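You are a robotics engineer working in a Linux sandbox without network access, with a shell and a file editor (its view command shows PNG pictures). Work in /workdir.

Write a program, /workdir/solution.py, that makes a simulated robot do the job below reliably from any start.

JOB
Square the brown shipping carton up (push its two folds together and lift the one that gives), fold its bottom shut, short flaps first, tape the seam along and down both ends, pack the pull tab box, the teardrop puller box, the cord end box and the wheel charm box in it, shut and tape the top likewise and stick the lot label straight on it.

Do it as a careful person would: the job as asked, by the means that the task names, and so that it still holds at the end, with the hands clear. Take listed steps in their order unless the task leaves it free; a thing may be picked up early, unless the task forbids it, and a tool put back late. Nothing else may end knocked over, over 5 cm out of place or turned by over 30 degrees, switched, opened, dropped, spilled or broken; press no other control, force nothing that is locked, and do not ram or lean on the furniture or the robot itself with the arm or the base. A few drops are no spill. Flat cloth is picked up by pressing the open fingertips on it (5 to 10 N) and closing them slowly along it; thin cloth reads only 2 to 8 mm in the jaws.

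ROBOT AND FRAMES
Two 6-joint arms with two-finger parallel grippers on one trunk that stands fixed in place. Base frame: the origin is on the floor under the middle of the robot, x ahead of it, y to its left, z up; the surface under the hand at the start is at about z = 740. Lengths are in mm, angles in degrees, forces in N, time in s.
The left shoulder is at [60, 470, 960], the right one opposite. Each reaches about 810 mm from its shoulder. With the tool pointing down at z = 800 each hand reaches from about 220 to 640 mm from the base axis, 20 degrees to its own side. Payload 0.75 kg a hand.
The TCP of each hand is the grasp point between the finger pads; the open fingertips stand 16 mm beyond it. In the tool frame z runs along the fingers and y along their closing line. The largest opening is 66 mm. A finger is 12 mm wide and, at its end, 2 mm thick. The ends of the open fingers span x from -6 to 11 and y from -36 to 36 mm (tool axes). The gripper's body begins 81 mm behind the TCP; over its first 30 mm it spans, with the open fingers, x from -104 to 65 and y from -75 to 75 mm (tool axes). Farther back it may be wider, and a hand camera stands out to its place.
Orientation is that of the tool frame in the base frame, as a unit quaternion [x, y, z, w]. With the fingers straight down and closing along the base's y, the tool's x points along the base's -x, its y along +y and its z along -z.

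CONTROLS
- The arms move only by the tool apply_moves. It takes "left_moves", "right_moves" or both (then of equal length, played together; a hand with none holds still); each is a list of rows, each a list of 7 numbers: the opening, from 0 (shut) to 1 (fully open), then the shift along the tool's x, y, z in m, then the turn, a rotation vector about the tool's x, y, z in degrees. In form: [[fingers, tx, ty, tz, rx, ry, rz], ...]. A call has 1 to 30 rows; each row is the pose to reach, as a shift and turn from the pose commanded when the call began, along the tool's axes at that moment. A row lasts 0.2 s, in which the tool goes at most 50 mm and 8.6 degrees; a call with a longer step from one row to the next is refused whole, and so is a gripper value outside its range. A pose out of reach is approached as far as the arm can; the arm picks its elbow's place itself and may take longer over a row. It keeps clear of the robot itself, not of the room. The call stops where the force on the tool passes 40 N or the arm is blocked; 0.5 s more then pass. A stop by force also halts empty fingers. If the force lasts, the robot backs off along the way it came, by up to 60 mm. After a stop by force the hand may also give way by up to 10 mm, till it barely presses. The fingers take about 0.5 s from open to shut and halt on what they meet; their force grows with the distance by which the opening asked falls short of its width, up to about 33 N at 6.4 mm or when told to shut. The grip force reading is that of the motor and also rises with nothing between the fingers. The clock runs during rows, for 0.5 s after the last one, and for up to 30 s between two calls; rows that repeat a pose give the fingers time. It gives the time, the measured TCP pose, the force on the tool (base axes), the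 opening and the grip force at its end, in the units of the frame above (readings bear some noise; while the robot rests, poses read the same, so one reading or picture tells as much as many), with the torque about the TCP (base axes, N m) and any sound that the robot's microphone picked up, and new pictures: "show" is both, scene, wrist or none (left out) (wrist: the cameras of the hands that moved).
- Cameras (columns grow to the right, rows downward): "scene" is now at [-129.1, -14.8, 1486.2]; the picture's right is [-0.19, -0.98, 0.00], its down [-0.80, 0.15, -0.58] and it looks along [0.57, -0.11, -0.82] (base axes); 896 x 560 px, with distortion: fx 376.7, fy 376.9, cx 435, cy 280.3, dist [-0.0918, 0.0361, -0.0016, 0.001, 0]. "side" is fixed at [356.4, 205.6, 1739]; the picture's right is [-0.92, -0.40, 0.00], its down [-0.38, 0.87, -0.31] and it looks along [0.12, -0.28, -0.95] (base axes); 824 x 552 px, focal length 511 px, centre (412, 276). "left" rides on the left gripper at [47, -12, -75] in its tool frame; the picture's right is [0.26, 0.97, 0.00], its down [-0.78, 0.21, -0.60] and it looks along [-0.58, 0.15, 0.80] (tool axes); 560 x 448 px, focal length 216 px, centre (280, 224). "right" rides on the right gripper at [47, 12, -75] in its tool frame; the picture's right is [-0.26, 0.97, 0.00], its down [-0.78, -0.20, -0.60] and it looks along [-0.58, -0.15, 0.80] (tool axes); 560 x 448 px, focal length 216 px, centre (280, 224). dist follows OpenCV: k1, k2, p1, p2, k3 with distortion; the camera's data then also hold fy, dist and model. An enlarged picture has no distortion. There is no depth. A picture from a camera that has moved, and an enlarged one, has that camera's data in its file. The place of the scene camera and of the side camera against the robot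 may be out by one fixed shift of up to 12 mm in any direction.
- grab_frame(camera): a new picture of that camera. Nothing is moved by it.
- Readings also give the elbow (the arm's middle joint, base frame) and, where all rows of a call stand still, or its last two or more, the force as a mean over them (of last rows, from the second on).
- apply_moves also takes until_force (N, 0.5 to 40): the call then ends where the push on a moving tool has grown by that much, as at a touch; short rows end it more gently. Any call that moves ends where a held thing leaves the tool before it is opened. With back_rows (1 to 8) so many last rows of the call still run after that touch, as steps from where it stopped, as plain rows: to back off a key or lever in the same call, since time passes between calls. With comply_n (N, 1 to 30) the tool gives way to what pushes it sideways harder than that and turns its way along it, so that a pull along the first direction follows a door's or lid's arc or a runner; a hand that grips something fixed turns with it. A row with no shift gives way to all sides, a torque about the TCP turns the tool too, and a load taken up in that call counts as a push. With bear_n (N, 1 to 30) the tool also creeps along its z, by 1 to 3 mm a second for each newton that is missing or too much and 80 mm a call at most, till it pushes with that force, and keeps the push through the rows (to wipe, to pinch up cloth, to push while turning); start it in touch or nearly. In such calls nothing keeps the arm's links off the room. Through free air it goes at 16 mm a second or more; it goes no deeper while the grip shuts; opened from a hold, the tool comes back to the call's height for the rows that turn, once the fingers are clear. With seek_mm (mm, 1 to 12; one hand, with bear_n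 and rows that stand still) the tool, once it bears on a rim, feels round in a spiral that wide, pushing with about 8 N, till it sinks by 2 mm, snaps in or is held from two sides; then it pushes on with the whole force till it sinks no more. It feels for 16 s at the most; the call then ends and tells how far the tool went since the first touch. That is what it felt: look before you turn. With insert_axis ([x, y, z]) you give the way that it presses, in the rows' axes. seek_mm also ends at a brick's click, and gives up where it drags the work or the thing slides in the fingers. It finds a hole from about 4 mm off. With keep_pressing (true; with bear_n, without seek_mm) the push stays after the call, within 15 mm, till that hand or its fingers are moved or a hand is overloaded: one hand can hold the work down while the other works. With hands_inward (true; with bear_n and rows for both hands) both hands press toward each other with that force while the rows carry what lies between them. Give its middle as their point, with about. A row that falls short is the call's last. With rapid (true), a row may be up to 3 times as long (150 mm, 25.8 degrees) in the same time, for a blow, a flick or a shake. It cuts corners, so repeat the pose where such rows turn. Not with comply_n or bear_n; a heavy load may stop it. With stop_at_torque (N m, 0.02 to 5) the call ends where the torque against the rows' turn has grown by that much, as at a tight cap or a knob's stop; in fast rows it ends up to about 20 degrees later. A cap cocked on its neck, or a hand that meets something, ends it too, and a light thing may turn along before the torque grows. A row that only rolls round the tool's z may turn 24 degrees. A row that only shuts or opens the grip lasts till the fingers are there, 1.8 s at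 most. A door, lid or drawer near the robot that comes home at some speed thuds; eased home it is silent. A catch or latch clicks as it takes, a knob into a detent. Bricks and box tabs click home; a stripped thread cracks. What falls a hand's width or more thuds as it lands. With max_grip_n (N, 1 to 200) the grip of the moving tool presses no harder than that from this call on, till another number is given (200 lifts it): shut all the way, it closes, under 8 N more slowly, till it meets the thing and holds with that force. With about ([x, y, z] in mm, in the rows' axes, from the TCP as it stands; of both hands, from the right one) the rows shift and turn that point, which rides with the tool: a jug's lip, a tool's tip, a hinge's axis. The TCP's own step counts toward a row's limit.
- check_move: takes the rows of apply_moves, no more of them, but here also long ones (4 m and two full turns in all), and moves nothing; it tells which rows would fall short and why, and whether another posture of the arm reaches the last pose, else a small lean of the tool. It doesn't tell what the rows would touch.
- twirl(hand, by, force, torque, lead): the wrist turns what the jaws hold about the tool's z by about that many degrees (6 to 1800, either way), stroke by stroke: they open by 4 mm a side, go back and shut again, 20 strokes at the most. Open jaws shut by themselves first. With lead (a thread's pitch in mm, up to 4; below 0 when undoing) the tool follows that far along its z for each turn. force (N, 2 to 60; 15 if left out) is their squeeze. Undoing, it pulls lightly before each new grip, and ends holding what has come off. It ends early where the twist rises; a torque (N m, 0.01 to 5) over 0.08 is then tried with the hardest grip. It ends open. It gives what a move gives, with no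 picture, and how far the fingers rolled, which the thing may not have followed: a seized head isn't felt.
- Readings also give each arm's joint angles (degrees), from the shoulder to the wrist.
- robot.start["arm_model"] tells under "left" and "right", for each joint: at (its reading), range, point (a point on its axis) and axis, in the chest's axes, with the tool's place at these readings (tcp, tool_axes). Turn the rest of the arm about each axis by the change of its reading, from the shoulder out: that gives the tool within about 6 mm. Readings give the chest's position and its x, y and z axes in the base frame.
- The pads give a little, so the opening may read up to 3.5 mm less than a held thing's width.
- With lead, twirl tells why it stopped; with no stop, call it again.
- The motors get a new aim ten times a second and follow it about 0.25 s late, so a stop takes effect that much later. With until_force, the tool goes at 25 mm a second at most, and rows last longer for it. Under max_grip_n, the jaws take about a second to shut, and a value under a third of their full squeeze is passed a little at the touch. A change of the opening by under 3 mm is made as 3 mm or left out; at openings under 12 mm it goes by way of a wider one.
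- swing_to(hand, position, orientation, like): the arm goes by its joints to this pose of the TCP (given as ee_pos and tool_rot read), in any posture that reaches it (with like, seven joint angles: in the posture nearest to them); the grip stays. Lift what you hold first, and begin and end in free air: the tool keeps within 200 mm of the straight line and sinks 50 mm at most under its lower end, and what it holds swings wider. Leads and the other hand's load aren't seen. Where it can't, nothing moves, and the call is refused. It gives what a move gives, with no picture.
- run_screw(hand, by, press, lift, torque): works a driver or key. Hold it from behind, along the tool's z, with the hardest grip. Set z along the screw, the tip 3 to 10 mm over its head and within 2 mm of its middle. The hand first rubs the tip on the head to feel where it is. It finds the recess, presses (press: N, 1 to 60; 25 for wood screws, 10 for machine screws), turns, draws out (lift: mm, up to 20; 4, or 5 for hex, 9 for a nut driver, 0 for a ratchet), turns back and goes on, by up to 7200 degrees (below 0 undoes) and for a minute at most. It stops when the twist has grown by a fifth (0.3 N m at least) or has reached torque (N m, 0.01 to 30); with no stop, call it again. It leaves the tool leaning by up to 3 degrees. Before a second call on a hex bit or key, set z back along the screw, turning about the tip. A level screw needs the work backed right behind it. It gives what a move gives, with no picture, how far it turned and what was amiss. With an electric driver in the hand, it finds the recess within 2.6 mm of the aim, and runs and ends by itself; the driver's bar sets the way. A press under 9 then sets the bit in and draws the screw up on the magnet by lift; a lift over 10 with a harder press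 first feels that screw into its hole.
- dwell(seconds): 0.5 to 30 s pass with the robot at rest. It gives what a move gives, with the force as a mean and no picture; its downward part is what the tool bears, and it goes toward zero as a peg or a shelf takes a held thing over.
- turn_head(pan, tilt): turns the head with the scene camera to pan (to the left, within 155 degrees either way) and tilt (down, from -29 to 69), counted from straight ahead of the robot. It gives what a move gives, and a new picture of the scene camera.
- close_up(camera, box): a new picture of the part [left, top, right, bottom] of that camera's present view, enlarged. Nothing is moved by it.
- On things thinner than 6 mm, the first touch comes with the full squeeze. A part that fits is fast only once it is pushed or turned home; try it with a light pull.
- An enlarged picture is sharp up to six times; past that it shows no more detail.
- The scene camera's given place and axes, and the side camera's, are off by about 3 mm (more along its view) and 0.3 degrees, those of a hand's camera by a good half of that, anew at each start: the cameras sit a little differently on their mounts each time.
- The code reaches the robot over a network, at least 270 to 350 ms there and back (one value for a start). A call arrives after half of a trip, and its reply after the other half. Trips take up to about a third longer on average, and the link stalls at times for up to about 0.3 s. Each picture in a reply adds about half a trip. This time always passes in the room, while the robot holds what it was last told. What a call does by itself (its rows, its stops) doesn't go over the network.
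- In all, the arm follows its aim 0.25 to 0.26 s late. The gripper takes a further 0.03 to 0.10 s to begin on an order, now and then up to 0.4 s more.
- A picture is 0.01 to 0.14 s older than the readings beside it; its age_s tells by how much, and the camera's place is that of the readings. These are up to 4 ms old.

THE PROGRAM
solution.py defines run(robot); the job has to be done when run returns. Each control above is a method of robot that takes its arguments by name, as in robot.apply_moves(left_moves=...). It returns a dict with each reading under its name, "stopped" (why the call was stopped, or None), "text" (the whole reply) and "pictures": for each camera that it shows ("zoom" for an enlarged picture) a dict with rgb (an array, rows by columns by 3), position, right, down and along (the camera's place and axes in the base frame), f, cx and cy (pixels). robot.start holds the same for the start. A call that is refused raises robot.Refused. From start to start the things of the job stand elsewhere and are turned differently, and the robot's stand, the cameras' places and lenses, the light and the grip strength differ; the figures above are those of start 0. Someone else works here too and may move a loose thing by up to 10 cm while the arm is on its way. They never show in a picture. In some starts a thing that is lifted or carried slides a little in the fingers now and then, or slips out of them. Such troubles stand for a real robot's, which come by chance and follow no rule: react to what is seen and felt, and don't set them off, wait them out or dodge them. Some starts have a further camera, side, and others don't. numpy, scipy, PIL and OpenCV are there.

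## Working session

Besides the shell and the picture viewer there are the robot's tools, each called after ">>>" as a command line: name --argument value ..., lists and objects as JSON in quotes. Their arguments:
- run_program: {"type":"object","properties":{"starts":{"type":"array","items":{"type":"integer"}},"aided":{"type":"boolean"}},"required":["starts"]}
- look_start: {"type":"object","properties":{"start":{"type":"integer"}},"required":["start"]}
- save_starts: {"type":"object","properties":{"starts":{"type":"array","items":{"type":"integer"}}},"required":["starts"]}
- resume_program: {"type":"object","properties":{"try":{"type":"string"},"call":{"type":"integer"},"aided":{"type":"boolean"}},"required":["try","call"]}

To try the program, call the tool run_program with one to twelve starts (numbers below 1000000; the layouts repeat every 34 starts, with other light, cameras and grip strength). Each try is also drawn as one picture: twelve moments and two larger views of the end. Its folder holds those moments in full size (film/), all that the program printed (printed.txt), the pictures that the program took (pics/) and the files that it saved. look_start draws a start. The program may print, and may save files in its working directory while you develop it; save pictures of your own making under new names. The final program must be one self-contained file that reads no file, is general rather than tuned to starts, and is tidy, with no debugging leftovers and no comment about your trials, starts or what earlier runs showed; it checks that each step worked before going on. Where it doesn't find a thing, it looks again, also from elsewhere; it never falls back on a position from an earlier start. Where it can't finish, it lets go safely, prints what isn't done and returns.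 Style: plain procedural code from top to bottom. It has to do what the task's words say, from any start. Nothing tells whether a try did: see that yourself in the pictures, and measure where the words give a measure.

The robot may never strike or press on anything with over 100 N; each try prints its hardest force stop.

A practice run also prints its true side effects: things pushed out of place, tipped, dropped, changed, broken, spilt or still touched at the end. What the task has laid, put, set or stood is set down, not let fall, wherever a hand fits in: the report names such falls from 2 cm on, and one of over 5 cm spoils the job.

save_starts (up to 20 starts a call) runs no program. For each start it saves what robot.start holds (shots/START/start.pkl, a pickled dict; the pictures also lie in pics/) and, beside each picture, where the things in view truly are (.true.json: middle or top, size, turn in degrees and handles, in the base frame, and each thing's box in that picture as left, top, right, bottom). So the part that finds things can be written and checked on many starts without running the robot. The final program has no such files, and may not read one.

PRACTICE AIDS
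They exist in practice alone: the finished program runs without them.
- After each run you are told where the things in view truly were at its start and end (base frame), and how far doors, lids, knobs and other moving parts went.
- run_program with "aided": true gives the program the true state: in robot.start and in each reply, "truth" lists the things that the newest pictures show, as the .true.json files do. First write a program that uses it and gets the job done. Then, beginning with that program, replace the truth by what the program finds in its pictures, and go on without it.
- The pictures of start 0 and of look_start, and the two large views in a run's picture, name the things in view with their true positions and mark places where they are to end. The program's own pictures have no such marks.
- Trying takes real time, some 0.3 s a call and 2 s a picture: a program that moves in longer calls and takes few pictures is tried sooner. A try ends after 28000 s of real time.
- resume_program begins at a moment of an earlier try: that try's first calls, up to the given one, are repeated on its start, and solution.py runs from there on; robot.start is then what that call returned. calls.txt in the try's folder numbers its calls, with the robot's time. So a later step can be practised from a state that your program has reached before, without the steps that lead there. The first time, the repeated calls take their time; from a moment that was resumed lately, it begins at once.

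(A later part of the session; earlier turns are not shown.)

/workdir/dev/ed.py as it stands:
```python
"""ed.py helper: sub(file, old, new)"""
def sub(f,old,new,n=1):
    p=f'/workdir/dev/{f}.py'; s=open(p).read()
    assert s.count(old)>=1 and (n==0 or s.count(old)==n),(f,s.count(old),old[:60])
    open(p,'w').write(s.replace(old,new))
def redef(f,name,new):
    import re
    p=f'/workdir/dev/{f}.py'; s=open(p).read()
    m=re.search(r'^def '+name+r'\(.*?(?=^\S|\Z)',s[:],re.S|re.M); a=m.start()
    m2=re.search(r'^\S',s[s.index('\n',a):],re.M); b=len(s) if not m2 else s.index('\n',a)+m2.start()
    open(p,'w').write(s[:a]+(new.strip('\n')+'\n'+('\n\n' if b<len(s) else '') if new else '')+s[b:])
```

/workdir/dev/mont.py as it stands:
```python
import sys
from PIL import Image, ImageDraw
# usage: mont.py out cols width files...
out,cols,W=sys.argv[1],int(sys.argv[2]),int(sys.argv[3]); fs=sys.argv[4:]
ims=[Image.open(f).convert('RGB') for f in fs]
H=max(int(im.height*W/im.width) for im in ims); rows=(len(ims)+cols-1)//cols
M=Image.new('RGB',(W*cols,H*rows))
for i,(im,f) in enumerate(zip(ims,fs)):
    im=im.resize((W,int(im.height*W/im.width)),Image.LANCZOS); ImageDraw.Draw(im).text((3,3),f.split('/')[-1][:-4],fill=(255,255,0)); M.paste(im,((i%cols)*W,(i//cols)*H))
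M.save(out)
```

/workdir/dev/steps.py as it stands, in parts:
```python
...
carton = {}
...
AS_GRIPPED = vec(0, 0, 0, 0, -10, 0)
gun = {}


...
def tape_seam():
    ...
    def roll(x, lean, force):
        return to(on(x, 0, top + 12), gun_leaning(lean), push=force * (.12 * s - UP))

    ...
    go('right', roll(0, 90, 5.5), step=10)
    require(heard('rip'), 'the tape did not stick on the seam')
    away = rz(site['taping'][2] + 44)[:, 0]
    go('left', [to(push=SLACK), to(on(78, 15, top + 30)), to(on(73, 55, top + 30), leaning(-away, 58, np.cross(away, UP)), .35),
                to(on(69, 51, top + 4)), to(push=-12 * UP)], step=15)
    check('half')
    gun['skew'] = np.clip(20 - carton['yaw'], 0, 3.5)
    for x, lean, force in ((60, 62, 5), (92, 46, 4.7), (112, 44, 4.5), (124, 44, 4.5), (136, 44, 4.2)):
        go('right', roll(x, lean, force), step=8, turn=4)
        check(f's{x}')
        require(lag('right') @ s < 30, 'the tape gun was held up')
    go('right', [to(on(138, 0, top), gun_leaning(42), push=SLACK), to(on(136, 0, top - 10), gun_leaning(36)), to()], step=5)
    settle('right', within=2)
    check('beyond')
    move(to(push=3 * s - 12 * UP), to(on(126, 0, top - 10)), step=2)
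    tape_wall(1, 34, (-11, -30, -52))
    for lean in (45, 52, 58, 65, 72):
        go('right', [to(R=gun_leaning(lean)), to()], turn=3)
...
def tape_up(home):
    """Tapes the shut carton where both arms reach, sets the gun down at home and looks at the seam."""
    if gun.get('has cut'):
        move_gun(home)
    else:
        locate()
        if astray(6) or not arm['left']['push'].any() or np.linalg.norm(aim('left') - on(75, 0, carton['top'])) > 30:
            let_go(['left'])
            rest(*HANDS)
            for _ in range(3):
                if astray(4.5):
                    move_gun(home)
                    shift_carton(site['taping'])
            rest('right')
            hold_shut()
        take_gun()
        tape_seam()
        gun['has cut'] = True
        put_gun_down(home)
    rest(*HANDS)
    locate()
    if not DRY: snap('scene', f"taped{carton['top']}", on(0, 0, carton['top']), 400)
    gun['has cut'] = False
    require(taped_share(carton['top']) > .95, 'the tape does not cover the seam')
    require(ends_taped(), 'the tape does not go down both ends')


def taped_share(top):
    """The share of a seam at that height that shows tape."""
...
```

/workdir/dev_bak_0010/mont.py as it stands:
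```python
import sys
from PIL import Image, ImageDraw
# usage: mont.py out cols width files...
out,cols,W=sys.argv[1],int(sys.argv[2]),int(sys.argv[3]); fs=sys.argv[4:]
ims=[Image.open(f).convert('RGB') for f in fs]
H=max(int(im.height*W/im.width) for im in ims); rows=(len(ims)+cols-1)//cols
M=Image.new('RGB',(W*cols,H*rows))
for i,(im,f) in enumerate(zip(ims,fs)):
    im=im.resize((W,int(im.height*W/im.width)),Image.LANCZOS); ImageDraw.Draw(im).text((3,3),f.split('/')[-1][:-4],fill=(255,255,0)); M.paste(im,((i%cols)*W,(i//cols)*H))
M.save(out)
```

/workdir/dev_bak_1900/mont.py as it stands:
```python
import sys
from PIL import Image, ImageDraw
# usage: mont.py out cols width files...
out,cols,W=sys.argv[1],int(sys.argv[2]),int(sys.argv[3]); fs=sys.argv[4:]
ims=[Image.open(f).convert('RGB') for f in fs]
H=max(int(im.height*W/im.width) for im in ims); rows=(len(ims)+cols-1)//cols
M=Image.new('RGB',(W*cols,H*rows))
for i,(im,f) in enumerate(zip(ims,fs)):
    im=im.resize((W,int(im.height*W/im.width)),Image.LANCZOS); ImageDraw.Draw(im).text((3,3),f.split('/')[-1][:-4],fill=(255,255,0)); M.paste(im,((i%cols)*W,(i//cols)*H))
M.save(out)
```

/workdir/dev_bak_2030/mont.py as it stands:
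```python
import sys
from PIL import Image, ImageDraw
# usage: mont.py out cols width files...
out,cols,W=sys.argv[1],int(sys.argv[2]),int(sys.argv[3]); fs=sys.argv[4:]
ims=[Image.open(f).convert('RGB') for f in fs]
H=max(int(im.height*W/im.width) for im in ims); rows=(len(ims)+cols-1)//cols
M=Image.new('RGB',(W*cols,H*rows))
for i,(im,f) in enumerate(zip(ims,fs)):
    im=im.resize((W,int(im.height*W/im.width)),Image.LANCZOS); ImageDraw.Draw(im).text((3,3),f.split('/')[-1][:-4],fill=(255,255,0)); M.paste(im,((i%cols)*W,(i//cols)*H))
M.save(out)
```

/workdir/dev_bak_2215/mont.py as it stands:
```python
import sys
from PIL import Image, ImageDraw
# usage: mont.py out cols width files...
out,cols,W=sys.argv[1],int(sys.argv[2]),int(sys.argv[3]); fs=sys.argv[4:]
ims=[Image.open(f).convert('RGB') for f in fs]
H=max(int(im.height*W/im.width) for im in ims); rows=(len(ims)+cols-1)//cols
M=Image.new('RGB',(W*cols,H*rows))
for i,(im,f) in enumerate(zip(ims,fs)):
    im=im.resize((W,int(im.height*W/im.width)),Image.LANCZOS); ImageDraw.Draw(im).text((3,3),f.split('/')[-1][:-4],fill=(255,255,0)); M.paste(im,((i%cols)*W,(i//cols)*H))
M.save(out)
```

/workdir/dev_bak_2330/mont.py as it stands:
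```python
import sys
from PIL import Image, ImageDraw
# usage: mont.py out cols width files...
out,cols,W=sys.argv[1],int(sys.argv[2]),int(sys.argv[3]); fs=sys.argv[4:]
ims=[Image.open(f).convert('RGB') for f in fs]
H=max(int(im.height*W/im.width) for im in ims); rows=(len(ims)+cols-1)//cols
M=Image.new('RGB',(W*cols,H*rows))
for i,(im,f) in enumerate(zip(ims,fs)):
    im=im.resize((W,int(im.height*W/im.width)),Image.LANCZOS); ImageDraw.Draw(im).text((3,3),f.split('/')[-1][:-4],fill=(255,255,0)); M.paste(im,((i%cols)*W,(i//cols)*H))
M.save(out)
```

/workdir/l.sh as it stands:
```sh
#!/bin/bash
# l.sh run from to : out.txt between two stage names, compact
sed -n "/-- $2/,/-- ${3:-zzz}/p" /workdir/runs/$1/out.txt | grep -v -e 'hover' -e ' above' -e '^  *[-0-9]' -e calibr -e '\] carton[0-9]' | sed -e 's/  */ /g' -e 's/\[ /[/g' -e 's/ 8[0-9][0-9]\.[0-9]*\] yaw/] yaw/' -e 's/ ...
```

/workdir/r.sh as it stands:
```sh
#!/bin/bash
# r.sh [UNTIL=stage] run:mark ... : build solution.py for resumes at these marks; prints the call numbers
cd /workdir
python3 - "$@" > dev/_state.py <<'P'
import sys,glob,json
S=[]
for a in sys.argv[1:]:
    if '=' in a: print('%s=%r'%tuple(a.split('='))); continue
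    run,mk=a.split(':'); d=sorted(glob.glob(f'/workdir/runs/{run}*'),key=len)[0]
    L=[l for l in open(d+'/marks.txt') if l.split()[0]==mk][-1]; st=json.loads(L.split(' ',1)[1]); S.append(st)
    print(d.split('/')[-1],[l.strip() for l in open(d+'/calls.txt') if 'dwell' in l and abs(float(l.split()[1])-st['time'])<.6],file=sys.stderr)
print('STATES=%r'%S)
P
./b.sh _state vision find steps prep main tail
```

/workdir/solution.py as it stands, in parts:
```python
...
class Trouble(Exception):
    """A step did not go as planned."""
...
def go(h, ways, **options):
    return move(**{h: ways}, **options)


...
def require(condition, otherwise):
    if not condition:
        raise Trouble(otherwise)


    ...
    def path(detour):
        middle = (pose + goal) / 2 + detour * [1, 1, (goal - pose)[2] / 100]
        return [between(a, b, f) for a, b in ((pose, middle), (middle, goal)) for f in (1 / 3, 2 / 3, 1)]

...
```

View /workdir/v/tails.png

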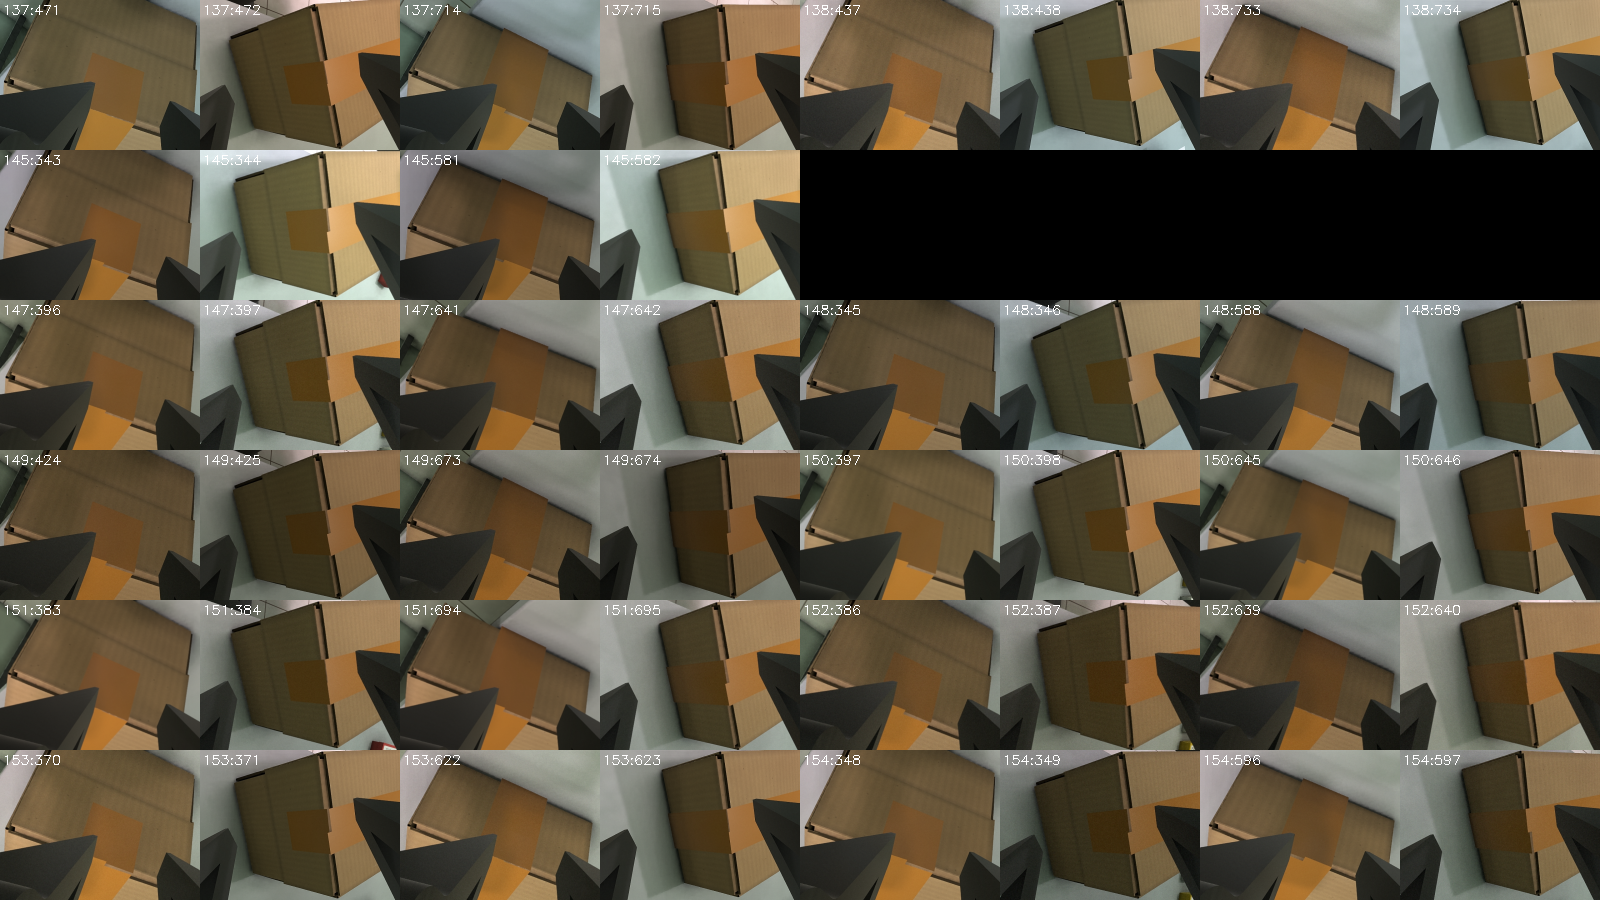

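View /workdir/runs/113_start146/film.png

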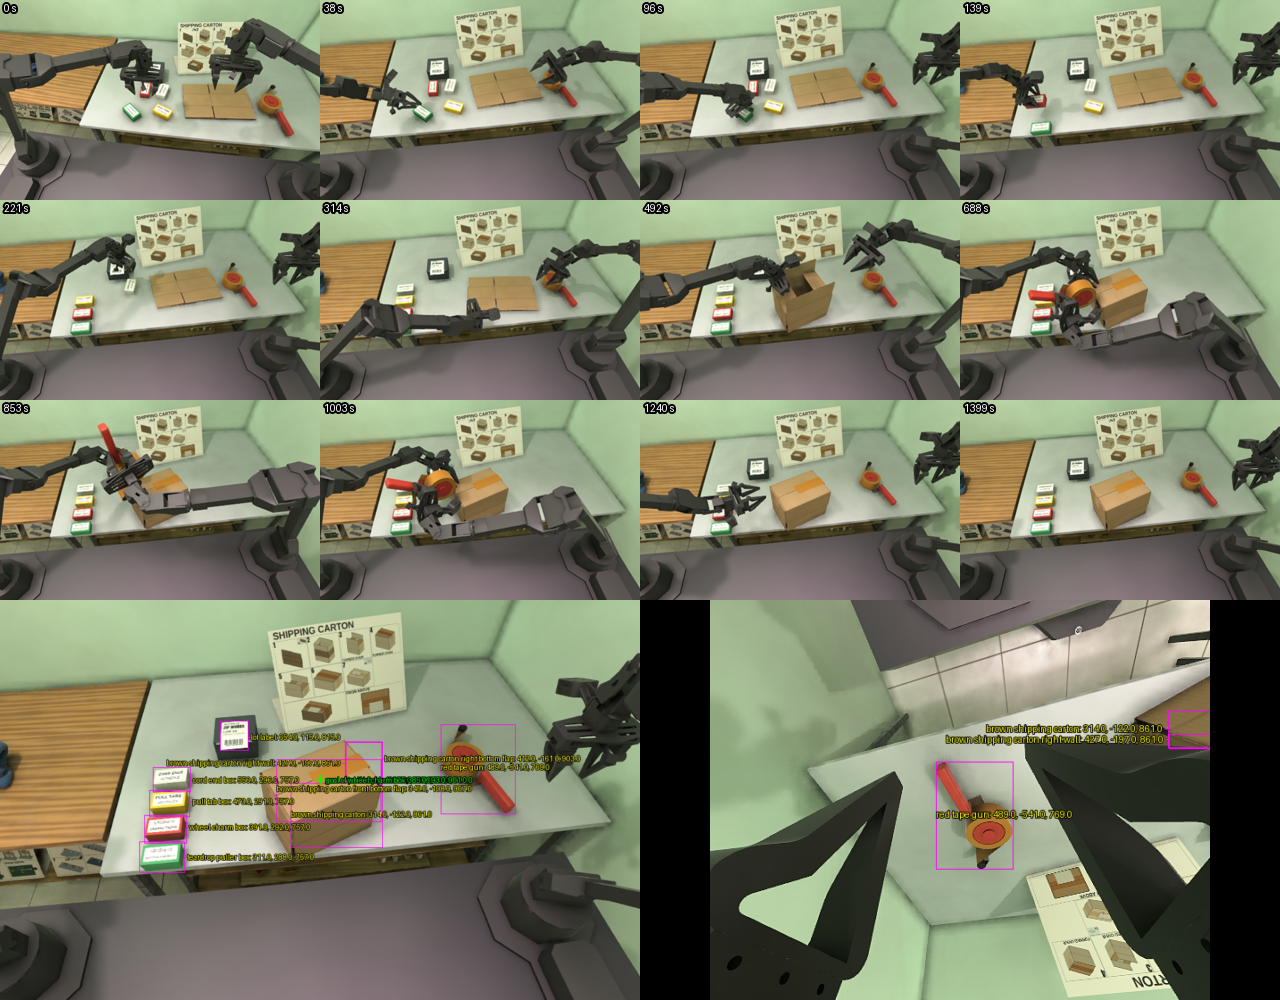

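```bash
cd /workdir && P=runs/113_start146/pics; python3 dev/mont.py v/a.png 4 420 $P/396_zoom.png $P/402_zoom.png $P/478_zoom.png $P/729_zoom.png $P/344_zoom.png $P/348_zoom.png $P/364_zoom.png $P/389_zoom.png runs/113_start146/film/07*.png runs/113_start146/film/08*.png runs/113_start146/film/09*.png runs/113_start148/film/07*.png; sed -n 318,372p runs/113_start146/calls.txt | awk '{printf "%s:%s:%s  ",$1,$2,substr($4,1,5)}'
```

```text
318:647.6:apply  319:647.9:close  320:649.5:apply  321:651.6:apply  322:654.5:apply  323:659.6:apply  324:662.1:apply  325:664.0:apply  326:665.5:apply  327:666.9:apply  328:668.1:apply  329:670.4:apply  330:671.7:apply  331:673.7:apply  332:675.2:apply  333:677.1:apply  334:678.9:apply  335:680.7:apply  336:682.3:apply  337:683.7:apply  338:685.6:apply  339:687.7:apply  340:694.0:apply  341:698.3:apply  342:698.7:close  343:702.7:apply  344:708.9:apply  345:710.6:apply  346:713.7:apply  347:716.7:apply  348:717.8:swing  349:718.1:close  350:722.3:apply  351:723.4:swing  352:724.5:apply  353:730.9:apply  354:731.2:close  355:732.6:apply  356:739.6:apply  357:742.8:apply  358:745.1:apply  359:745.5:close  360:746.1:close  361:746.6:close  362:747.3:close  363:748.6:apply  364:752.9:apply  365:753.3:close  366:754.8:apply  367:756.0:apply  368:757.3:apply  369:758.6:apply  370:761.8:apply  371:767.5:apply  372:772.0:apply  
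```

View /workdir/v/a.png

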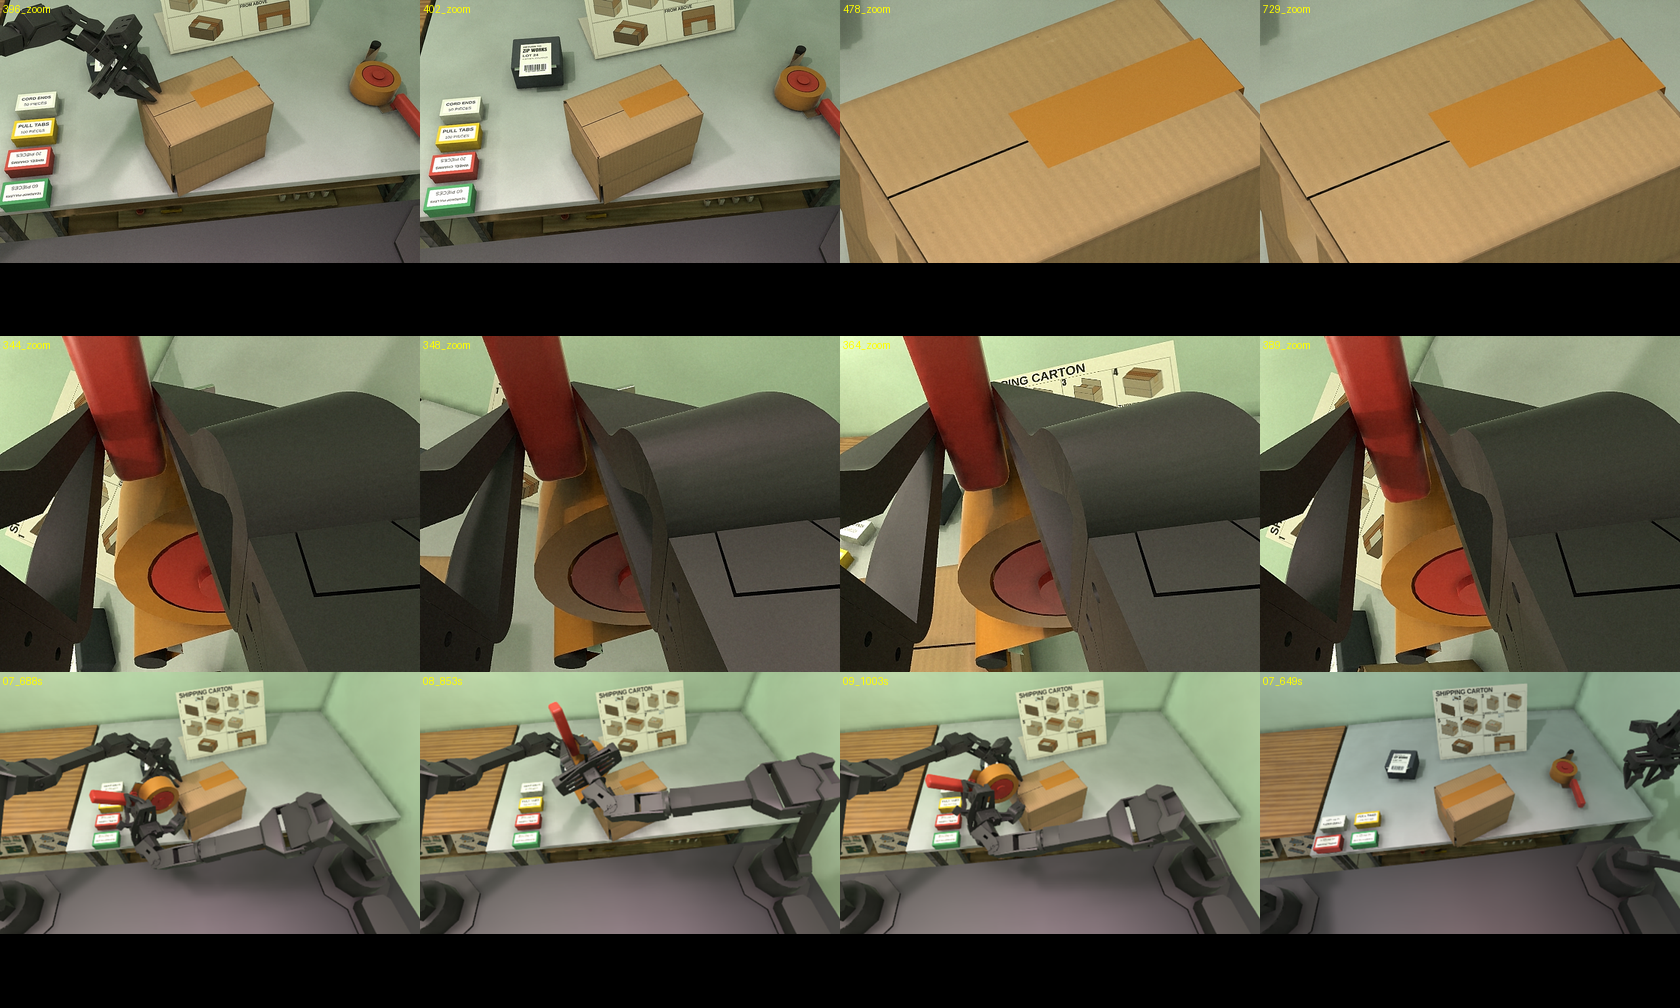

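```bash
cd /workdir && cp dev/steps.py /tmp/steps_0216.py && grep -n "def tape_seam" -A36 dev/steps.py | grep -n "roll\|check\|note\|gun_report" ; cat > /tmp/p3.py <<'E'
import sys; sys.path.insert(0,'/workdir/dev')
from ed import *
sub('steps',"""        go('right', roll(x, lean, force), step=8, turn=4)
""","""        go('right', roll(x, lean, force + gun['firmer']), step=8, turn=4)
""")
sub('steps',"gun = {}\n","gun = {'firmer': 0}\n")
sub('steps',"""    require(taped_share(carton['top']) > .95, 'the tape does not cover the seam')
""","""    if taped_share(carton['top']) <= .95:
        gun['firmer'] += 1.5
        raise Trouble('the tape does not cover the seam')
""")
E
python3 /tmp/p3.py; ./r.sh UNTIL=flip; grep -n "UNTIL" solution.py | head -5; grep -n "stage(" dev/main.py
```

```text
5:366-    def roll(x, lean, force):
14:375-    check('gun')
23:384-    check('over')
24:385-    go('right', [to(on(-96, 0, top + 12)), roll(-92, 90, 5.5), to()], step=5)
25:386-    check('edge')
27:388-    go('right', roll(0, 90, 5.5), step=10)
32:393-    check('half')
35:396-        go('right', roll(x, lean, force), step=8, turn=4)
36:397-        check(f's{x}')
452:    elif name==globals().get('UNTIL'): raise Done
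560:UNTIL='flip'
13:    stage('park')
23:        stage('square')
25:        stage('stand')
29:        stage('shortb')
32:        stage('gunb')
36:        stage('flip')
39:            stage('pack' + name[0])
43:        stage('shift')
45:        stage('shortt')
48:        stage('gunt')
50:        stage('home')
54:        stage('label')
```

```bash
cd /workdir && ls -la solution.py final_0216.py && ls runs | tail -5 && diff /tmp/steps_0216.py dev/steps.py
```

```text
-rw-r--r-- 1 agent agent  95164 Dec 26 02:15 final_0216.py
-rw-r--r-- 1 agent agent 110538 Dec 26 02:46 solution.py
113_start150
113_start151
113_start152
113_start153
113_start154
208c208
< gun = {}
---
> gun = {'firmer': 0}
396c396
<         go('right', roll(x, lean, force), step=8, turn=4)
---
>         go('right', roll(x, lean, force + gun['firmer']), step=8, turn=4)
444c444,446
<     require(taped_share(carton['top']) > .95, 'the tape does not cover the seam')
---
>     if taped_share(carton['top']) <= .95:
>         gun['firmer'] += 1.5
>         raise Trouble('the tape does not cover the seam')
```

>>> run_program --starts '[146]' --aided true

```text
start 146: the program crashed; ended at 0 s after 0 calls; force stops 0; side effects: none; picture: runs/114_start146/film.png
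truly, at the start (base frame, mm): brown shipping carton middle [524.0, -180.0, 742.0], turned -85.0 degrees; pull tab box middle [407.0, 35.0, 757.0], turned -114.0 degrees; brown shipping carton inside top [484.0, -183.0, 818.0], turned -85.0 degrees; teardrop puller box middle [388.0, 191.0, 757.0], turned 48.0 degrees; cord end box middle [549.0, 47.0, 757.0], turned -13.0 degrees; wheel charm box middle [547.0, 144.0, 757.0], turned 179.0 degrees; lot label middle [654.0, 115.0, 815.0], turned -90.0 degrees; brown shipping carton left bottom flap middle [441.0, -152.0, 748.0], turned to 0.0 degrees (shut 90.0, open 0.0); brown shipping carton front bottom flap middle [440.0, -187.0, 742.0], turned to 0.0 degrees (shut 90.0, open 0.0); brown shipping carton back bottom flap middle [453.0, -337.0, 751.0], turned to 0.0 degrees (shut 90.0, open 0.0); brown shipping carton left wall middle [521.0, -145.0, 748.0], turned to 2.0 degrees (shut 90.0, open 0.0); label feeder middle [680.0, 115.0, 777.0], turned -90.0 degrees; brown shipping carton right bottom flap middle [460.0, -371.0, 744.0], turned to -0.0 degrees (shut 90.0, open 0.0); brown shipping carton back wall middle [537.0, -329.0, 751.0], turned to 178.0 degrees (shut 90.0, open 0.0); brown shipping carton left top flap middle [601.0, -138.0, 748.0], turned to 0.0 degrees (shut 90.0, open 0.0); brown shipping carton front top flap middle [607.0, -173.0, 742.0], turned to 0.0 degrees (shut 90.0, open 0.0)
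truly, at the end (base frame, mm): brown shipping carton middle [524.0, -180.0, 742.0], turned -85.0 degrees; pull tab box middle [407.0, 35.0, 757.0], turned -114.0 degrees; brown shipping carton inside top [484.0, -183.0, 818.0], turned -85.0 degrees; teardrop puller box middle [388.0, 191.0, 757.0], turned 48.0 degrees; cord end box middle [549.0, 47.0, 757.0], turned -13.0 degrees; wheel charm box middle [547.0, 144.0, 757.0], turned 179.0 degrees; lot label middle [654.0, 115.0, 815.0], turned -90.0 degrees; brown shipping carton left bottom flap middle [441.0, -152.0, 748.0], turned to 0.0 degrees (shut 90.0, open 0.0); brown shipping carton front bottom flap middle [440.0, -187.0, 742.0], turned to 0.0 degrees (shut 90.0, open 0.0); brown shipping carton back bottom flap middle [453.0, -337.0, 751.0], turned to 0.0 degrees (shut 90.0, open 0.0); brown shipping carton left wall middle [521.0, -145.0, 748.0], turned to 2.0 degrees (shut 90.0, open 0.0); label feeder middle [680.0, 115.0, 777.0], turned -90.0 degrees; brown shipping carton right bottom flap middle [460.0, -371.0, 744.0], turned to -0.0 degrees (shut 90.0, open 0.0); brown shipping carton back wall middle [537.0, -329.0, 751.0], turned to 178.0 degrees (shut 90.0, open 0.0); brown shipping carton left top flap middle [601.0, -138.0, 748.0], turned to 0.0 degrees (shut 90.0, open 0.0); brown shipping carton front top flap middle [607.0, -173.0, 742.0], turned to 0.0 degrees (shut 90.0, open 0.0)
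truly, parts that move: brown shipping carton left bottom flap turns from 90 (shut) to 0 (open) degrees: 0 at the start, 0 to 0 on the way, 0 at the end; brown shipping carton front bottom flap turns from 90 (shut) to 0 (open) degrees: 0 at the start, 0 to 0 on the way, 0 at the end; brown shipping carton back bottom flap turns from 90 (shut) to 0 (open) degrees: 0 at the start, 0 to 0 on the way, 0 at the end; brown shipping carton left wall turns from 90 (shut) to 0 (open) degrees: 2 at the start, 2 to 2 on the way, 2 at the end; brown shipping carton right bottom flap turns from 90 (shut) to 0 (open) degrees: -0 at the start, -0 to -0 on the way, -0 at the end; brown shipping carton back wall turns from 90 (shut) to 0 (open) degrees: 178 at the start, 178 to 178 on the way, 178 at the end; brown shipping carton left top flap turns from 90 (shut) to 0 (open) degrees: 0 at the start, 0 to 0 on the way, 0 at the end; brown shipping carton front top flap turns from 90 (shut) to 0 (open) degrees: 0 at the start, 0 to 0 on the way, 0 at the end
TROUBLE min() iterable argument is empty ['resume:437']
TROUBLE ValueError('min() iterable argument is empty') ['run:2293', 'get_ready:2344', 'resume:437']
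Stopped, as min() iterable argument is empty. Not done: square the carton, shut its bottom, tape its bottom, pack the boxes, shut its top, tape its top, stick the label on.
Traceback (most recent call last):
  File "solution.py", line 2293, in run
    get_ready(robot)
    ~~~~~~~~~^^^^^^^
  File "solution.py", line 2344, in get_ready
    resume(robot)
    ~~~~~~^^^^^^^
  File "solution.py", line 437, in resume
    STATE=min(STATES,key=lambda s:abs(s['time']-robot.start['time'])); st=pickle.loads(zlib.decompress(base64.b64decode(STATE['blob'])))
ValueError: min() iterable argument is empty

During handling of the above exception, another exception occurred:

Traceback (most recent call last):
  File "solution.py", line 2353, in run
    try: _run(robot)
         ~~~~^^^^^^^
  File "solution.py", line 2334, in run
    let_go(HANDS)
    ~~~~~~^^^^^^^
  File "solution.py", line 1717, in let_go
    a = arm[h]
        ~~~^^^
KeyError: 'left'
```

```bash
cd /workdir && cat r.sh; cat b.sh; sed -n 2335,2355p solution.py; grep -n "^RESUME\|^UNTIL\|^STAGE\|^FROM" solution.py
```

```text
#!/bin/bash
# r.sh [UNTIL=stage] run:mark ... : build solution.py for resumes at these marks; prints the call numbers
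cd /workdir
python3 - "$@" > dev/_state.py <<'P'
import sys,glob,json
S=[]
for a in sys.argv[1:]:
    if '=' in a: print('%s=%r'%tuple(a.split('='))); continue
    run,mk=a.split(':'); d=sorted(glob.glob(f'/workdir/runs/{run}*'),key=len)[0]
    L=[l for l in open(d+'/marks.txt') if l.split()[0]==mk][-1]; st=json.loads(L.split(' ',1)[1]); S.append(st)
    print(d.split('/')[-1],[l.strip() for l in open(d+'/calls.txt') if 'dwell' in l and abs(float(l.split()[1])-st['time'])<.6],file=sys.stderr)
print('STATES=%r'%S)
P
./b.sh _state vision find steps prep main tail
#!/bin/bash
# b.sh files... : build solution.py from core + dbg + given dev files
cd /workdir; f=""; for x in "$@"; do f="$f dev/$x.py"; done; cat dev/core.py dev/dbg.py $f > solution.py; python3 -m py_compile solution.py


# ---- dev overrides
class Done(BaseException): pass
_attempt,_ready,_run,_park=attempt,get_ready,run,park_boxes
def attempt(*a,**k):
    if SKIP[0] is None: return _attempt(*a,**k)
def get_ready(robot):
    if 'STATES' in globals():
        resume(robot)
        if stage('park'): park_boxes()
    else:
        MEM.update(side='side' in robot.start['pictures'], aided='truth' in robot.start); _ready(robot)
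def trace(trouble):
    builtins.print('TROUBLE', str(trouble)[:90], [f'{f.name}:{f.lineno}' for f in traceback.extract_tb(trouble.__traceback__)][2:8])
    print('TROUBLE', repr(trouble), [f'{f.name}:{f.lineno}' for f in traceback.extract_tb(trouble.__traceback__)])
    if DRY: raise trouble
def run(robot):
    try: _run(robot)
    except Done: pass
560:UNTIL='flip'
```

```bash
cd /workdir && echo "UNTIL='flip'" > dev/_state.py && ./b.sh _state vision find steps prep main tail && grep -n "^STATES\|^UNTIL" solution.py; sed -n 355,450p dev/steps.py
```

```text
560:UNTIL='flip'
                break
            require(abs(gun['slip'][5]) < 24, 'an end wall was not felt')
            pry(gun['slip'][5] + end * np.clip(4 * missing, 2, 5))
        check(f'far{z}' if end > 0 else f'near{z}')
    require(stuck, 'the tape did not stick on an end wall')


def tape_seam():
    """Rolls one strip up the right end, along the seam and down the left end, and cuts it."""
    s, top = locate()[0], carton['top']

    def roll(x, lean, force):
        return to(on(x, 0, top + 12), gun_leaning(lean), push=force * (.12 * s - UP))

    go('right', gun_over(-172), step=25, turn=5)
    require(see_gun_in_hand() < 45, 'the tape gun slipped in the hand')
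    pry(0)
    skew_gun()
    go('right', [to(on(-152, 0, top - 25), gun_leaning(92)), to(on(-140, 0, top - 54))], step=20)
    settle('right')
    check('gun')
    move(to(push=-3 * s - 15 * UP), to(on(-126, 0, top - 50)), step=5)
    tape_wall(-1, 92, (-46, -30, -14, -2))
    pry(0)
    move(to(push=-15 * UP), [to(on(-124, 0, top + 14), gun_leaning(92), push=SLACK), to(on(-120, 0, top + 28)), to(on(-102, 0, top + 28)), to()],
         step=5, turn=3)
    require(see_gun_in_hand() < 45, 'the tape gun slipped in the hand')
    pry(0)
    go('right', [to(on(-99, 0, top + 24), gun_leaning(91)), to()], step=5, turn=3)
    check('over')
    go('right', [to(on(-96, 0, top + 12)), roll(-92, 90, 5.5), to()], step=5)
    check('edge')
    require(lag('right') @ s < 15, 'the tape gun was held up')
    go('right', roll(0, 90, 5.5), step=10)
    require(heard('rip'), 'the tape did not stick on the seam')
    away = rz(site['taping'][2] + 44)[:, 0]
    go('left', [to(push=SLACK), to(on(78, 15, top + 30)), to(on(73, 55, top + 30), leaning(-away, 58, np.cross(away, UP)), .35),
                to(on(69, 51, top + 4)), to(push=-12 * UP)], step=15)
    check('half')
    gun['skew'] = np.clip(20 - carton['yaw'], 0, 3.5)
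    for x, lean, force in ((60, 62, 5), (92, 46, 4.7), (112, 44, 4.5), (124, 44, 4.5), (136, 44, 4.2)):
        go('right', roll(x, lean, force + gun['firmer']), step=8, turn=4)
        check(f's{x}')
        require(lag('right') @ s < 30, 'the tape gun was held up')
    go('right', [to(on(138, 0, top), gun_leaning(42), push=SLACK), to(on(136, 0, top - 10), gun_leaning(36)), to()], step=5)
    settle('right', within=2)
    check('beyond')
    move(to(push=3 * s - 12 * UP), to(on(126, 0, top - 10)), step=2)
    tape_wall(1, 34, (-11, -30, -52))
    for lean in (45, 52, 58, 65, 72):
        go('right', [to(R=gun_leaning(lean)), to()], turn=3)
        if heard('snap'):
            break
    pry(0)
    move(to(push=-12 * UP), [to(on(126, 0, top - 52), gun_leaning(lean), push=SLACK), to(on(150, 0, top - 35), gun_leaning(65)),
                            to(on(150, -10, top + 50), gun_leaning(75))], step=15, turn=4)
    go('left', [to(push=SLACK), to(aim('left') + 40 * UP + 30 * away), to(on(200, 150, top + 100))])
    check('taped')


def astray(turn):
    """Tells whether the carton stands too far from the place for taping, or turned against it by more than that."""
    off = carton['pose'] - site['taping']
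    return np.linalg.norm(off[:2]) > 18 or abs(off[2]) > turn


def tape_up(home):
    """Tapes the shut carton where both arms reach, sets the gun down at home and looks at the seam."""
    if gun.get('has cut'):
        move_gun(home)
    else:
        locate()
        if astray(6) or not arm['left']['push'].any() or np.linalg.norm(aim('left') - on(75, 0, carton['top'])) > 30:
            let_go(['left'])
            rest(*HANDS)
            for _ in range(3):
                if astray(4.5):
                    move_gun(home)
                    shift_carton(site['taping'])
            rest('right')
            hold_shut()
        take_gun()
        tape_seam()
        gun['has cut'] = True
        put_gun_down(home)
    rest(*HANDS)
    locate()
    if not DRY: snap('scene', f"taped{carton['top']}", on(0, 0, carton['top']), 400)
    gun['has cut'] = False
    if taped_share(carton['top']) <= .95:
        gun['firmer'] += 1.5
        raise Trouble('the tape does not cover the seam')
    require(ends_taped(), 'the tape does not go down both ends')


def taped_share(top):
```

>>> run_program --starts '[146]' --aided true

```text
start 146: the program ran to its end; ended at 766 s after 473 calls; force stops 0; side effects: none; picture: runs/115_start146/film.png
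truly, at the start (base frame, mm): brown shipping carton middle [524.0, -180.0, 742.0], turned -85.0 degrees; pull tab box middle [407.0, 35.0, 757.0], turned -114.0 degrees; brown shipping carton inside top [484.0, -183.0, 818.0], turned -85.0 degrees; teardrop puller box middle [388.0, 191.0, 757.0], turned 48.0 degrees; cord end box middle [549.0, 47.0, 757.0], turned -13.0 degrees; wheel charm box middle [547.0, 144.0, 757.0], turned 179.0 degrees; lot label middle [654.0, 115.0, 815.0], turned -90.0 degrees; brown shipping carton left bottom flap middle [441.0, -152.0, 748.0], turned to 0.0 degrees (shut 90.0, open 0.0); brown shipping carton front bottom flap middle [440.0, -187.0, 742.0], turned to 0.0 degrees (shut 90.0, open 0.0); brown shipping carton back bottom flap middle [453.0, -337.0, 751.0], turned to 0.0 degrees (shut 90.0, open 0.0); brown shipping carton left wall middle [521.0, -145.0, 748.0], turned to 2.0 degrees (shut 90.0, open 0.0); label feeder middle [680.0, 115.0, 777.0], turned -90.0 degrees; brown shipping carton right bottom flap middle [460.0, -371.0, 744.0], turned to -0.0 degrees (shut 90.0, open 0.0); brown shipping carton back wall middle [537.0, -329.0, 751.0], turned to 178.0 degrees (shut 90.0, open 0.0); brown shipping carton left top flap middle [601.0, -138.0, 748.0], turned to 0.0 degrees (shut 90.0, open 0.0); brown shipping carton front top flap middle [607.0, -173.0, 742.0], turned to 0.0 degrees (shut 90.0, open 0.0)
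truly, at the end (base frame, mm): brown shipping carton middle [299.0, -123.0, 861.0], turned -69.0 degrees; pull tab box middle [471.0, 289.0, 757.0], turned -90.0 degrees; brown shipping carton inside top [371.0, -96.0, 901.0], turned -69.0 degrees; teardrop puller box middle [311.0, 287.0, 757.0], turned 90.0 degrees; cord end box middle [555.0, 296.0, 757.0], turned -90.0 degrees; wheel charm box middle [392.0, 291.0, 757.0], turned 91.0 degrees; lot label middle [654.0, 115.0, 815.0], turned -90.0 degrees; red tape gun middle [490.0, -541.0, 769.0], turned 11.0 degrees; brown shipping carton right wall middle [411.0, -201.0, 861.0], turned to 89.0 degrees (shut 90.0, open 0.0); brown shipping carton right bottom flap middle [398.0, -166.0, 903.0], turned to 90.0 degrees (shut 90.0, open 0.0); brown shipping carton front bottom flap middle [335.0, -110.0, 907.0], turned to 90.2 degrees (shut 90.0, open 0.0); brown shipping carton right top flap middle [411.0, -201.0, 782.0], turned to 0.0 degrees (shut 90.0, open 0.0)
truly, parts that move: brown shipping carton left bottom flap turns from 90 (shut) to 0 (open) degrees: 0 at the start, 0 to 90 on the way, 90 at the end; brown shipping carton front bottom flap turns from 90 (shut) to 0 (open) degrees: 0 at the start, -2 to 90.3 on the way, 90.2 at the end; brown shipping carton back bottom flap turns from 90 (shut) to 0 (open) degrees: 0 at the start, -7.8 to 90.3 on the way, 90.3 at the end; brown shipping carton left wall turns from 90 (shut) to 0 (open) degrees: 2 at the start, 2 to 133.6 on the way, 89 at the end; brown shipping carton right bottom flap turns from 90 (shut) to 0 (open) degrees: -0 at the start, -0.6 to 147.6 on the way, 90 at the end; brown shipping carton back wall turns from 90 (shut) to 0 (open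) degrees: 178 at the start, 46.3 to 178 on the way, 91 at the end; brown shipping carton left top flap turns from 90 (shut) to 0 (open) degrees: 0 at the start, 0 to 0 on the way, 0 at the end; brown shipping carton front top flap turns from 90 (shut) to 0 (open) degrees: 0 at the start, 0 to 1.3 on the way, 1.3 at the end
```

```bash
cd /workdir && cp solution.py /tmp/dev_115.py && cp final_0216.py solution.py && ls runs/115_start146 | head -60; cat runs/115_start146/printed.txt | cut -c1-200 | head -30; cat k.sh
```

```text
calls.txt
carton01.pkl
carton01.png
carton02.pkl
carton02.png
carton03.pkl
carton03.png
carton04.pkl
carton04.png
carton05.pkl
carton05.png
carton06.pkl
carton06.png
carton07.pkl
carton07.png
carton08.pkl
carton08.png
carton09.pkl
carton09.png
carton10.pkl
carton10.png
carton11.pkl
carton11.png
carton12.pkl
carton12.png
carton13.pkl
carton13.png
carton14.pkl
carton14.png
carton16.pkl
carton16.png
carton20.pkl
carton20.png
end909l759.pkl
end909r759.pkl
film
film.png
gun15.pkl
gun15.png
gun17.pkl
gun17.png
gun18.pkl
gun18.png
gun19.pkl
gun19.png
log.txt
marks.txt
out.txt
pics
printed.txt
solution.py
taped909.json
taped909.png
#!/bin/bash
# k.sh run from [to]
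./l.sh "$@" | sed -E 's/ (bbf|fbf|lbf|rbf)=90//g; s/ (btf|ftf|ltf|rtf)=90//g; s/ \| L \[[^]]*\]//'
```

```bash
cd /workdir && CUT=170 ./k.sh 115 gunb 2>&1 | head -120
```

```text
sed: can't read /workdir/runs/115/out.txt: No such file or directory
```

```bash
cd /workdir && cat l.sh; CUT=190 ./k.sh 115_start146 gunb 2>&1 | head -100; cat runs/115_start146/printed.txt | cut -c1-200 | head
```

```text
#!/bin/bash
# l.sh run from to : out.txt between two stage names, compact
sed -n "/-- $2/,/-- ${3:-zzz}/p" /workdir/runs/$1/out.txt | grep -v -e 'hover' -e ' above' -e '^  *[-0-9]' -e calibr -e '\] carton[0-9]' | sed -e 's/  */ /g' -e 's/\[ /[/g' -e 's/ 8[0-9][0-9]\.[0-9]*\] yaw/] yaw/' -e 's/ 7[0-9][0-9]\.[0-9]*\] yaw/] yaw/' -e 's/ tilt 0//' -e 's/ [lr]w=[89][0-9]//g' -e 's/; the commanded.*//' -e 's/(the readings.*//' | cut -c1-${CUT:-170}
[578] -- gunb
[601] gun true roller [-189.1 -31.8 -15.2] rot [-0.5 -5.5 -1. ] seen [-179.1 -32.2 -26.9]
[607] gun15 [-2.4 -0. -2.4 -1.1 -5.5 -0.1] share 0.68
[607] gun true roller [-183.3 -37.6 -13.6] rot [0.4 -6.1 0. ] seen [-183.1 -31.9 -14.3]
[615] gun17 [-3.4 0. -2.3 -0.8 -5.5 -0.2] share 0.72
[615] gun true roller [-178.4 -29.7 -8.3] rot [1.1 -4.9 -0.1] seen [-184.2 -31.4 -14.3]
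[615] skew -1 -165.4 3.8
gun t=624 d [6.5 -0.4 864. ] yaw -1.6 tilt 3 R [0. 0.2 0.8] roller [-143.7 9.1 860.9] a 92
[628] wall-46 F 3.9 w 22.3 pry 0.0
[630] wall-46 F 3.9 w 23.5 pry -5.0
 >> heard: rip
[632] wall-46 F 4.6 w 24.4 pry -10.0
[634] wall-46 F 4.8 w 25.1 pry -12.4
[635] wall-46 F 5.0 w 25.5 pry -14.4
[636] wall-46 F 5.3 w 26.0 pry -16.4
near-46 t=636 d [5.7 0.4] yaw -1.5 tilt 3 R [1.6 3. 3.1] roller [-124.8 6.3 868.3] a 91
 >> heard: rip
[640] wall-30 F 4.5 w 26.7 pry -16.4
near-30 t=640 d [5.7 0.4] yaw -1.5 tilt 3 R [6.4 -1.2 -1.5] roller [-125.7 1.9 878.9] a 90
[642] wall-14 F 4.4 w 26.7 pry -16.4
[644] wall-14 F 5.3 w 26.7 pry -18.4
near-14 t=644 d [5.8 0.4] yaw -1.4 tilt 3 R [1.5 0.6 -0.4] roller [-125.4 10.6 896.3] a 92
[647] wall-2 F 4.9 w 26.9 pry -18.4
near-2 t=647 d [5.8 0.4] yaw -1.4 tilt 3 R [4. -0.7 -2.2] roller [-123.4 3.9 907. ] a 93
[653] gun18 [-10. -0.1 -2.3 -0.4 -5.3 -0.4] share 0.69
[653] gun true roller [-186.8 -32. -6.5] rot [-0.9 -4.8 -0.3] seen [-191. -31. -14.1]
over t=657 d [6.1 0.4] yaw -1.4 tilt 3 R [0.1 3.1 0.9] roller [-103.4 9.3 939.5] a 91
 >> heard: rip
edge t=660 d [5.6 0.3] yaw -1.4 tilt 3 R [3.9 0.7 0.8] roller [-92.8 9.1 926.6] a 91
 >> heard: rip, rip
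 >> heard: rip
half t=669 d [1.2 2.6] yaw -1.4 R [3.8 -4.1 -5.9] roller [4.1 -0.5 920.7] a 91
 >> heard: rip, rip
s60 t=672 d [1.2 3.9] yaw -1.3 R [1.9 -5.4 -6.7] roller [63.4 -1.6 919.6] a 64
 >> heard: rip
s92 t=675 d [2.2 4.3 862. ] yaw -1.4 tilt 1 btf=2 R [1.1 -6.5 -8.4] roller [90.1 -6.3 920.4] a 47
 >> heard: rip
s112 t=678 d [1.1 5.] yaw -1.2 btf=2 R [12.7 -10.1 -17. ] roller [125.9 -12.2 904.2] a 49
s124 t=680 d [1.1 5.] yaw -1.2 btf=2 R [13.9 -11.4 -26. ] roller [137.5 -11. 900.6] a 50
s136 t=683 d [1.1 5.] yaw -1.2 btf=2 R [13.6 -10.9 -25.2] roller [148.9 -10.5 903.2] a 49
beyond t=689 d [1.1 5.] yaw -1.2 btf=2 R [-0.6 0.2 0.1] roller [134.6 0.3 906.1] a 37
[693] wall-11 F 3.2 w 23.2 pry 0.0
 >> heard: rip
[695] wall-11 F 3.5 w 24.4 pry 5.0
[697] wall-11 F 4.1 w 25.5 pry 10.0
[699] wall-11 F 4.8 w 26.7 pry 14.6
[700] wall-11 F 5.2 w 27.1 pry 16.6
far-11 t=700 d [1.1 6.] yaw -1.4 btf=3 R [-1.5 1.7 -4.1] roller [125.6 2.4 889.9] a 40
 >> heard: rip
[703] wall-30 F 5.1 w 27.4 pry 16.6
far-30 t=703 d [0.9 6.1] yaw -1.4 btf=3 R [-2.5 -0.9 1.8] roller [126.2 -1. 874.9] a 38
 >> heard: rip
[706] wall-52 F 5.0 w 27.4 pry 16.6
far-52 t=706 d [0.9 6.2] yaw -1.4 btf=3 R [-3.1 -0.9 1.9] roller [126.2 -1.1 852.9] a 38
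 >> heard: snap
taped t=716 d [0.9 4.8] yaw -1.3 btf=2 R [-0. 4.6 2. ] roller [167.6 -2.2 960.1] a 80
[726] gun19 [-13.8 0.3 -3.1 -0.7 -4.7 0.4] share 0.71
[726] gun true roller [-199.3 -39.3 -9.5] rot [0.5 -5.2 0.6] seen [-194.3 -33.4 -12.6]
[750] seam 100.0
[759] ends [37.2 36.7 35.8 35.2 35.5 71.8 70.1 68.3 67. 67.5]
```

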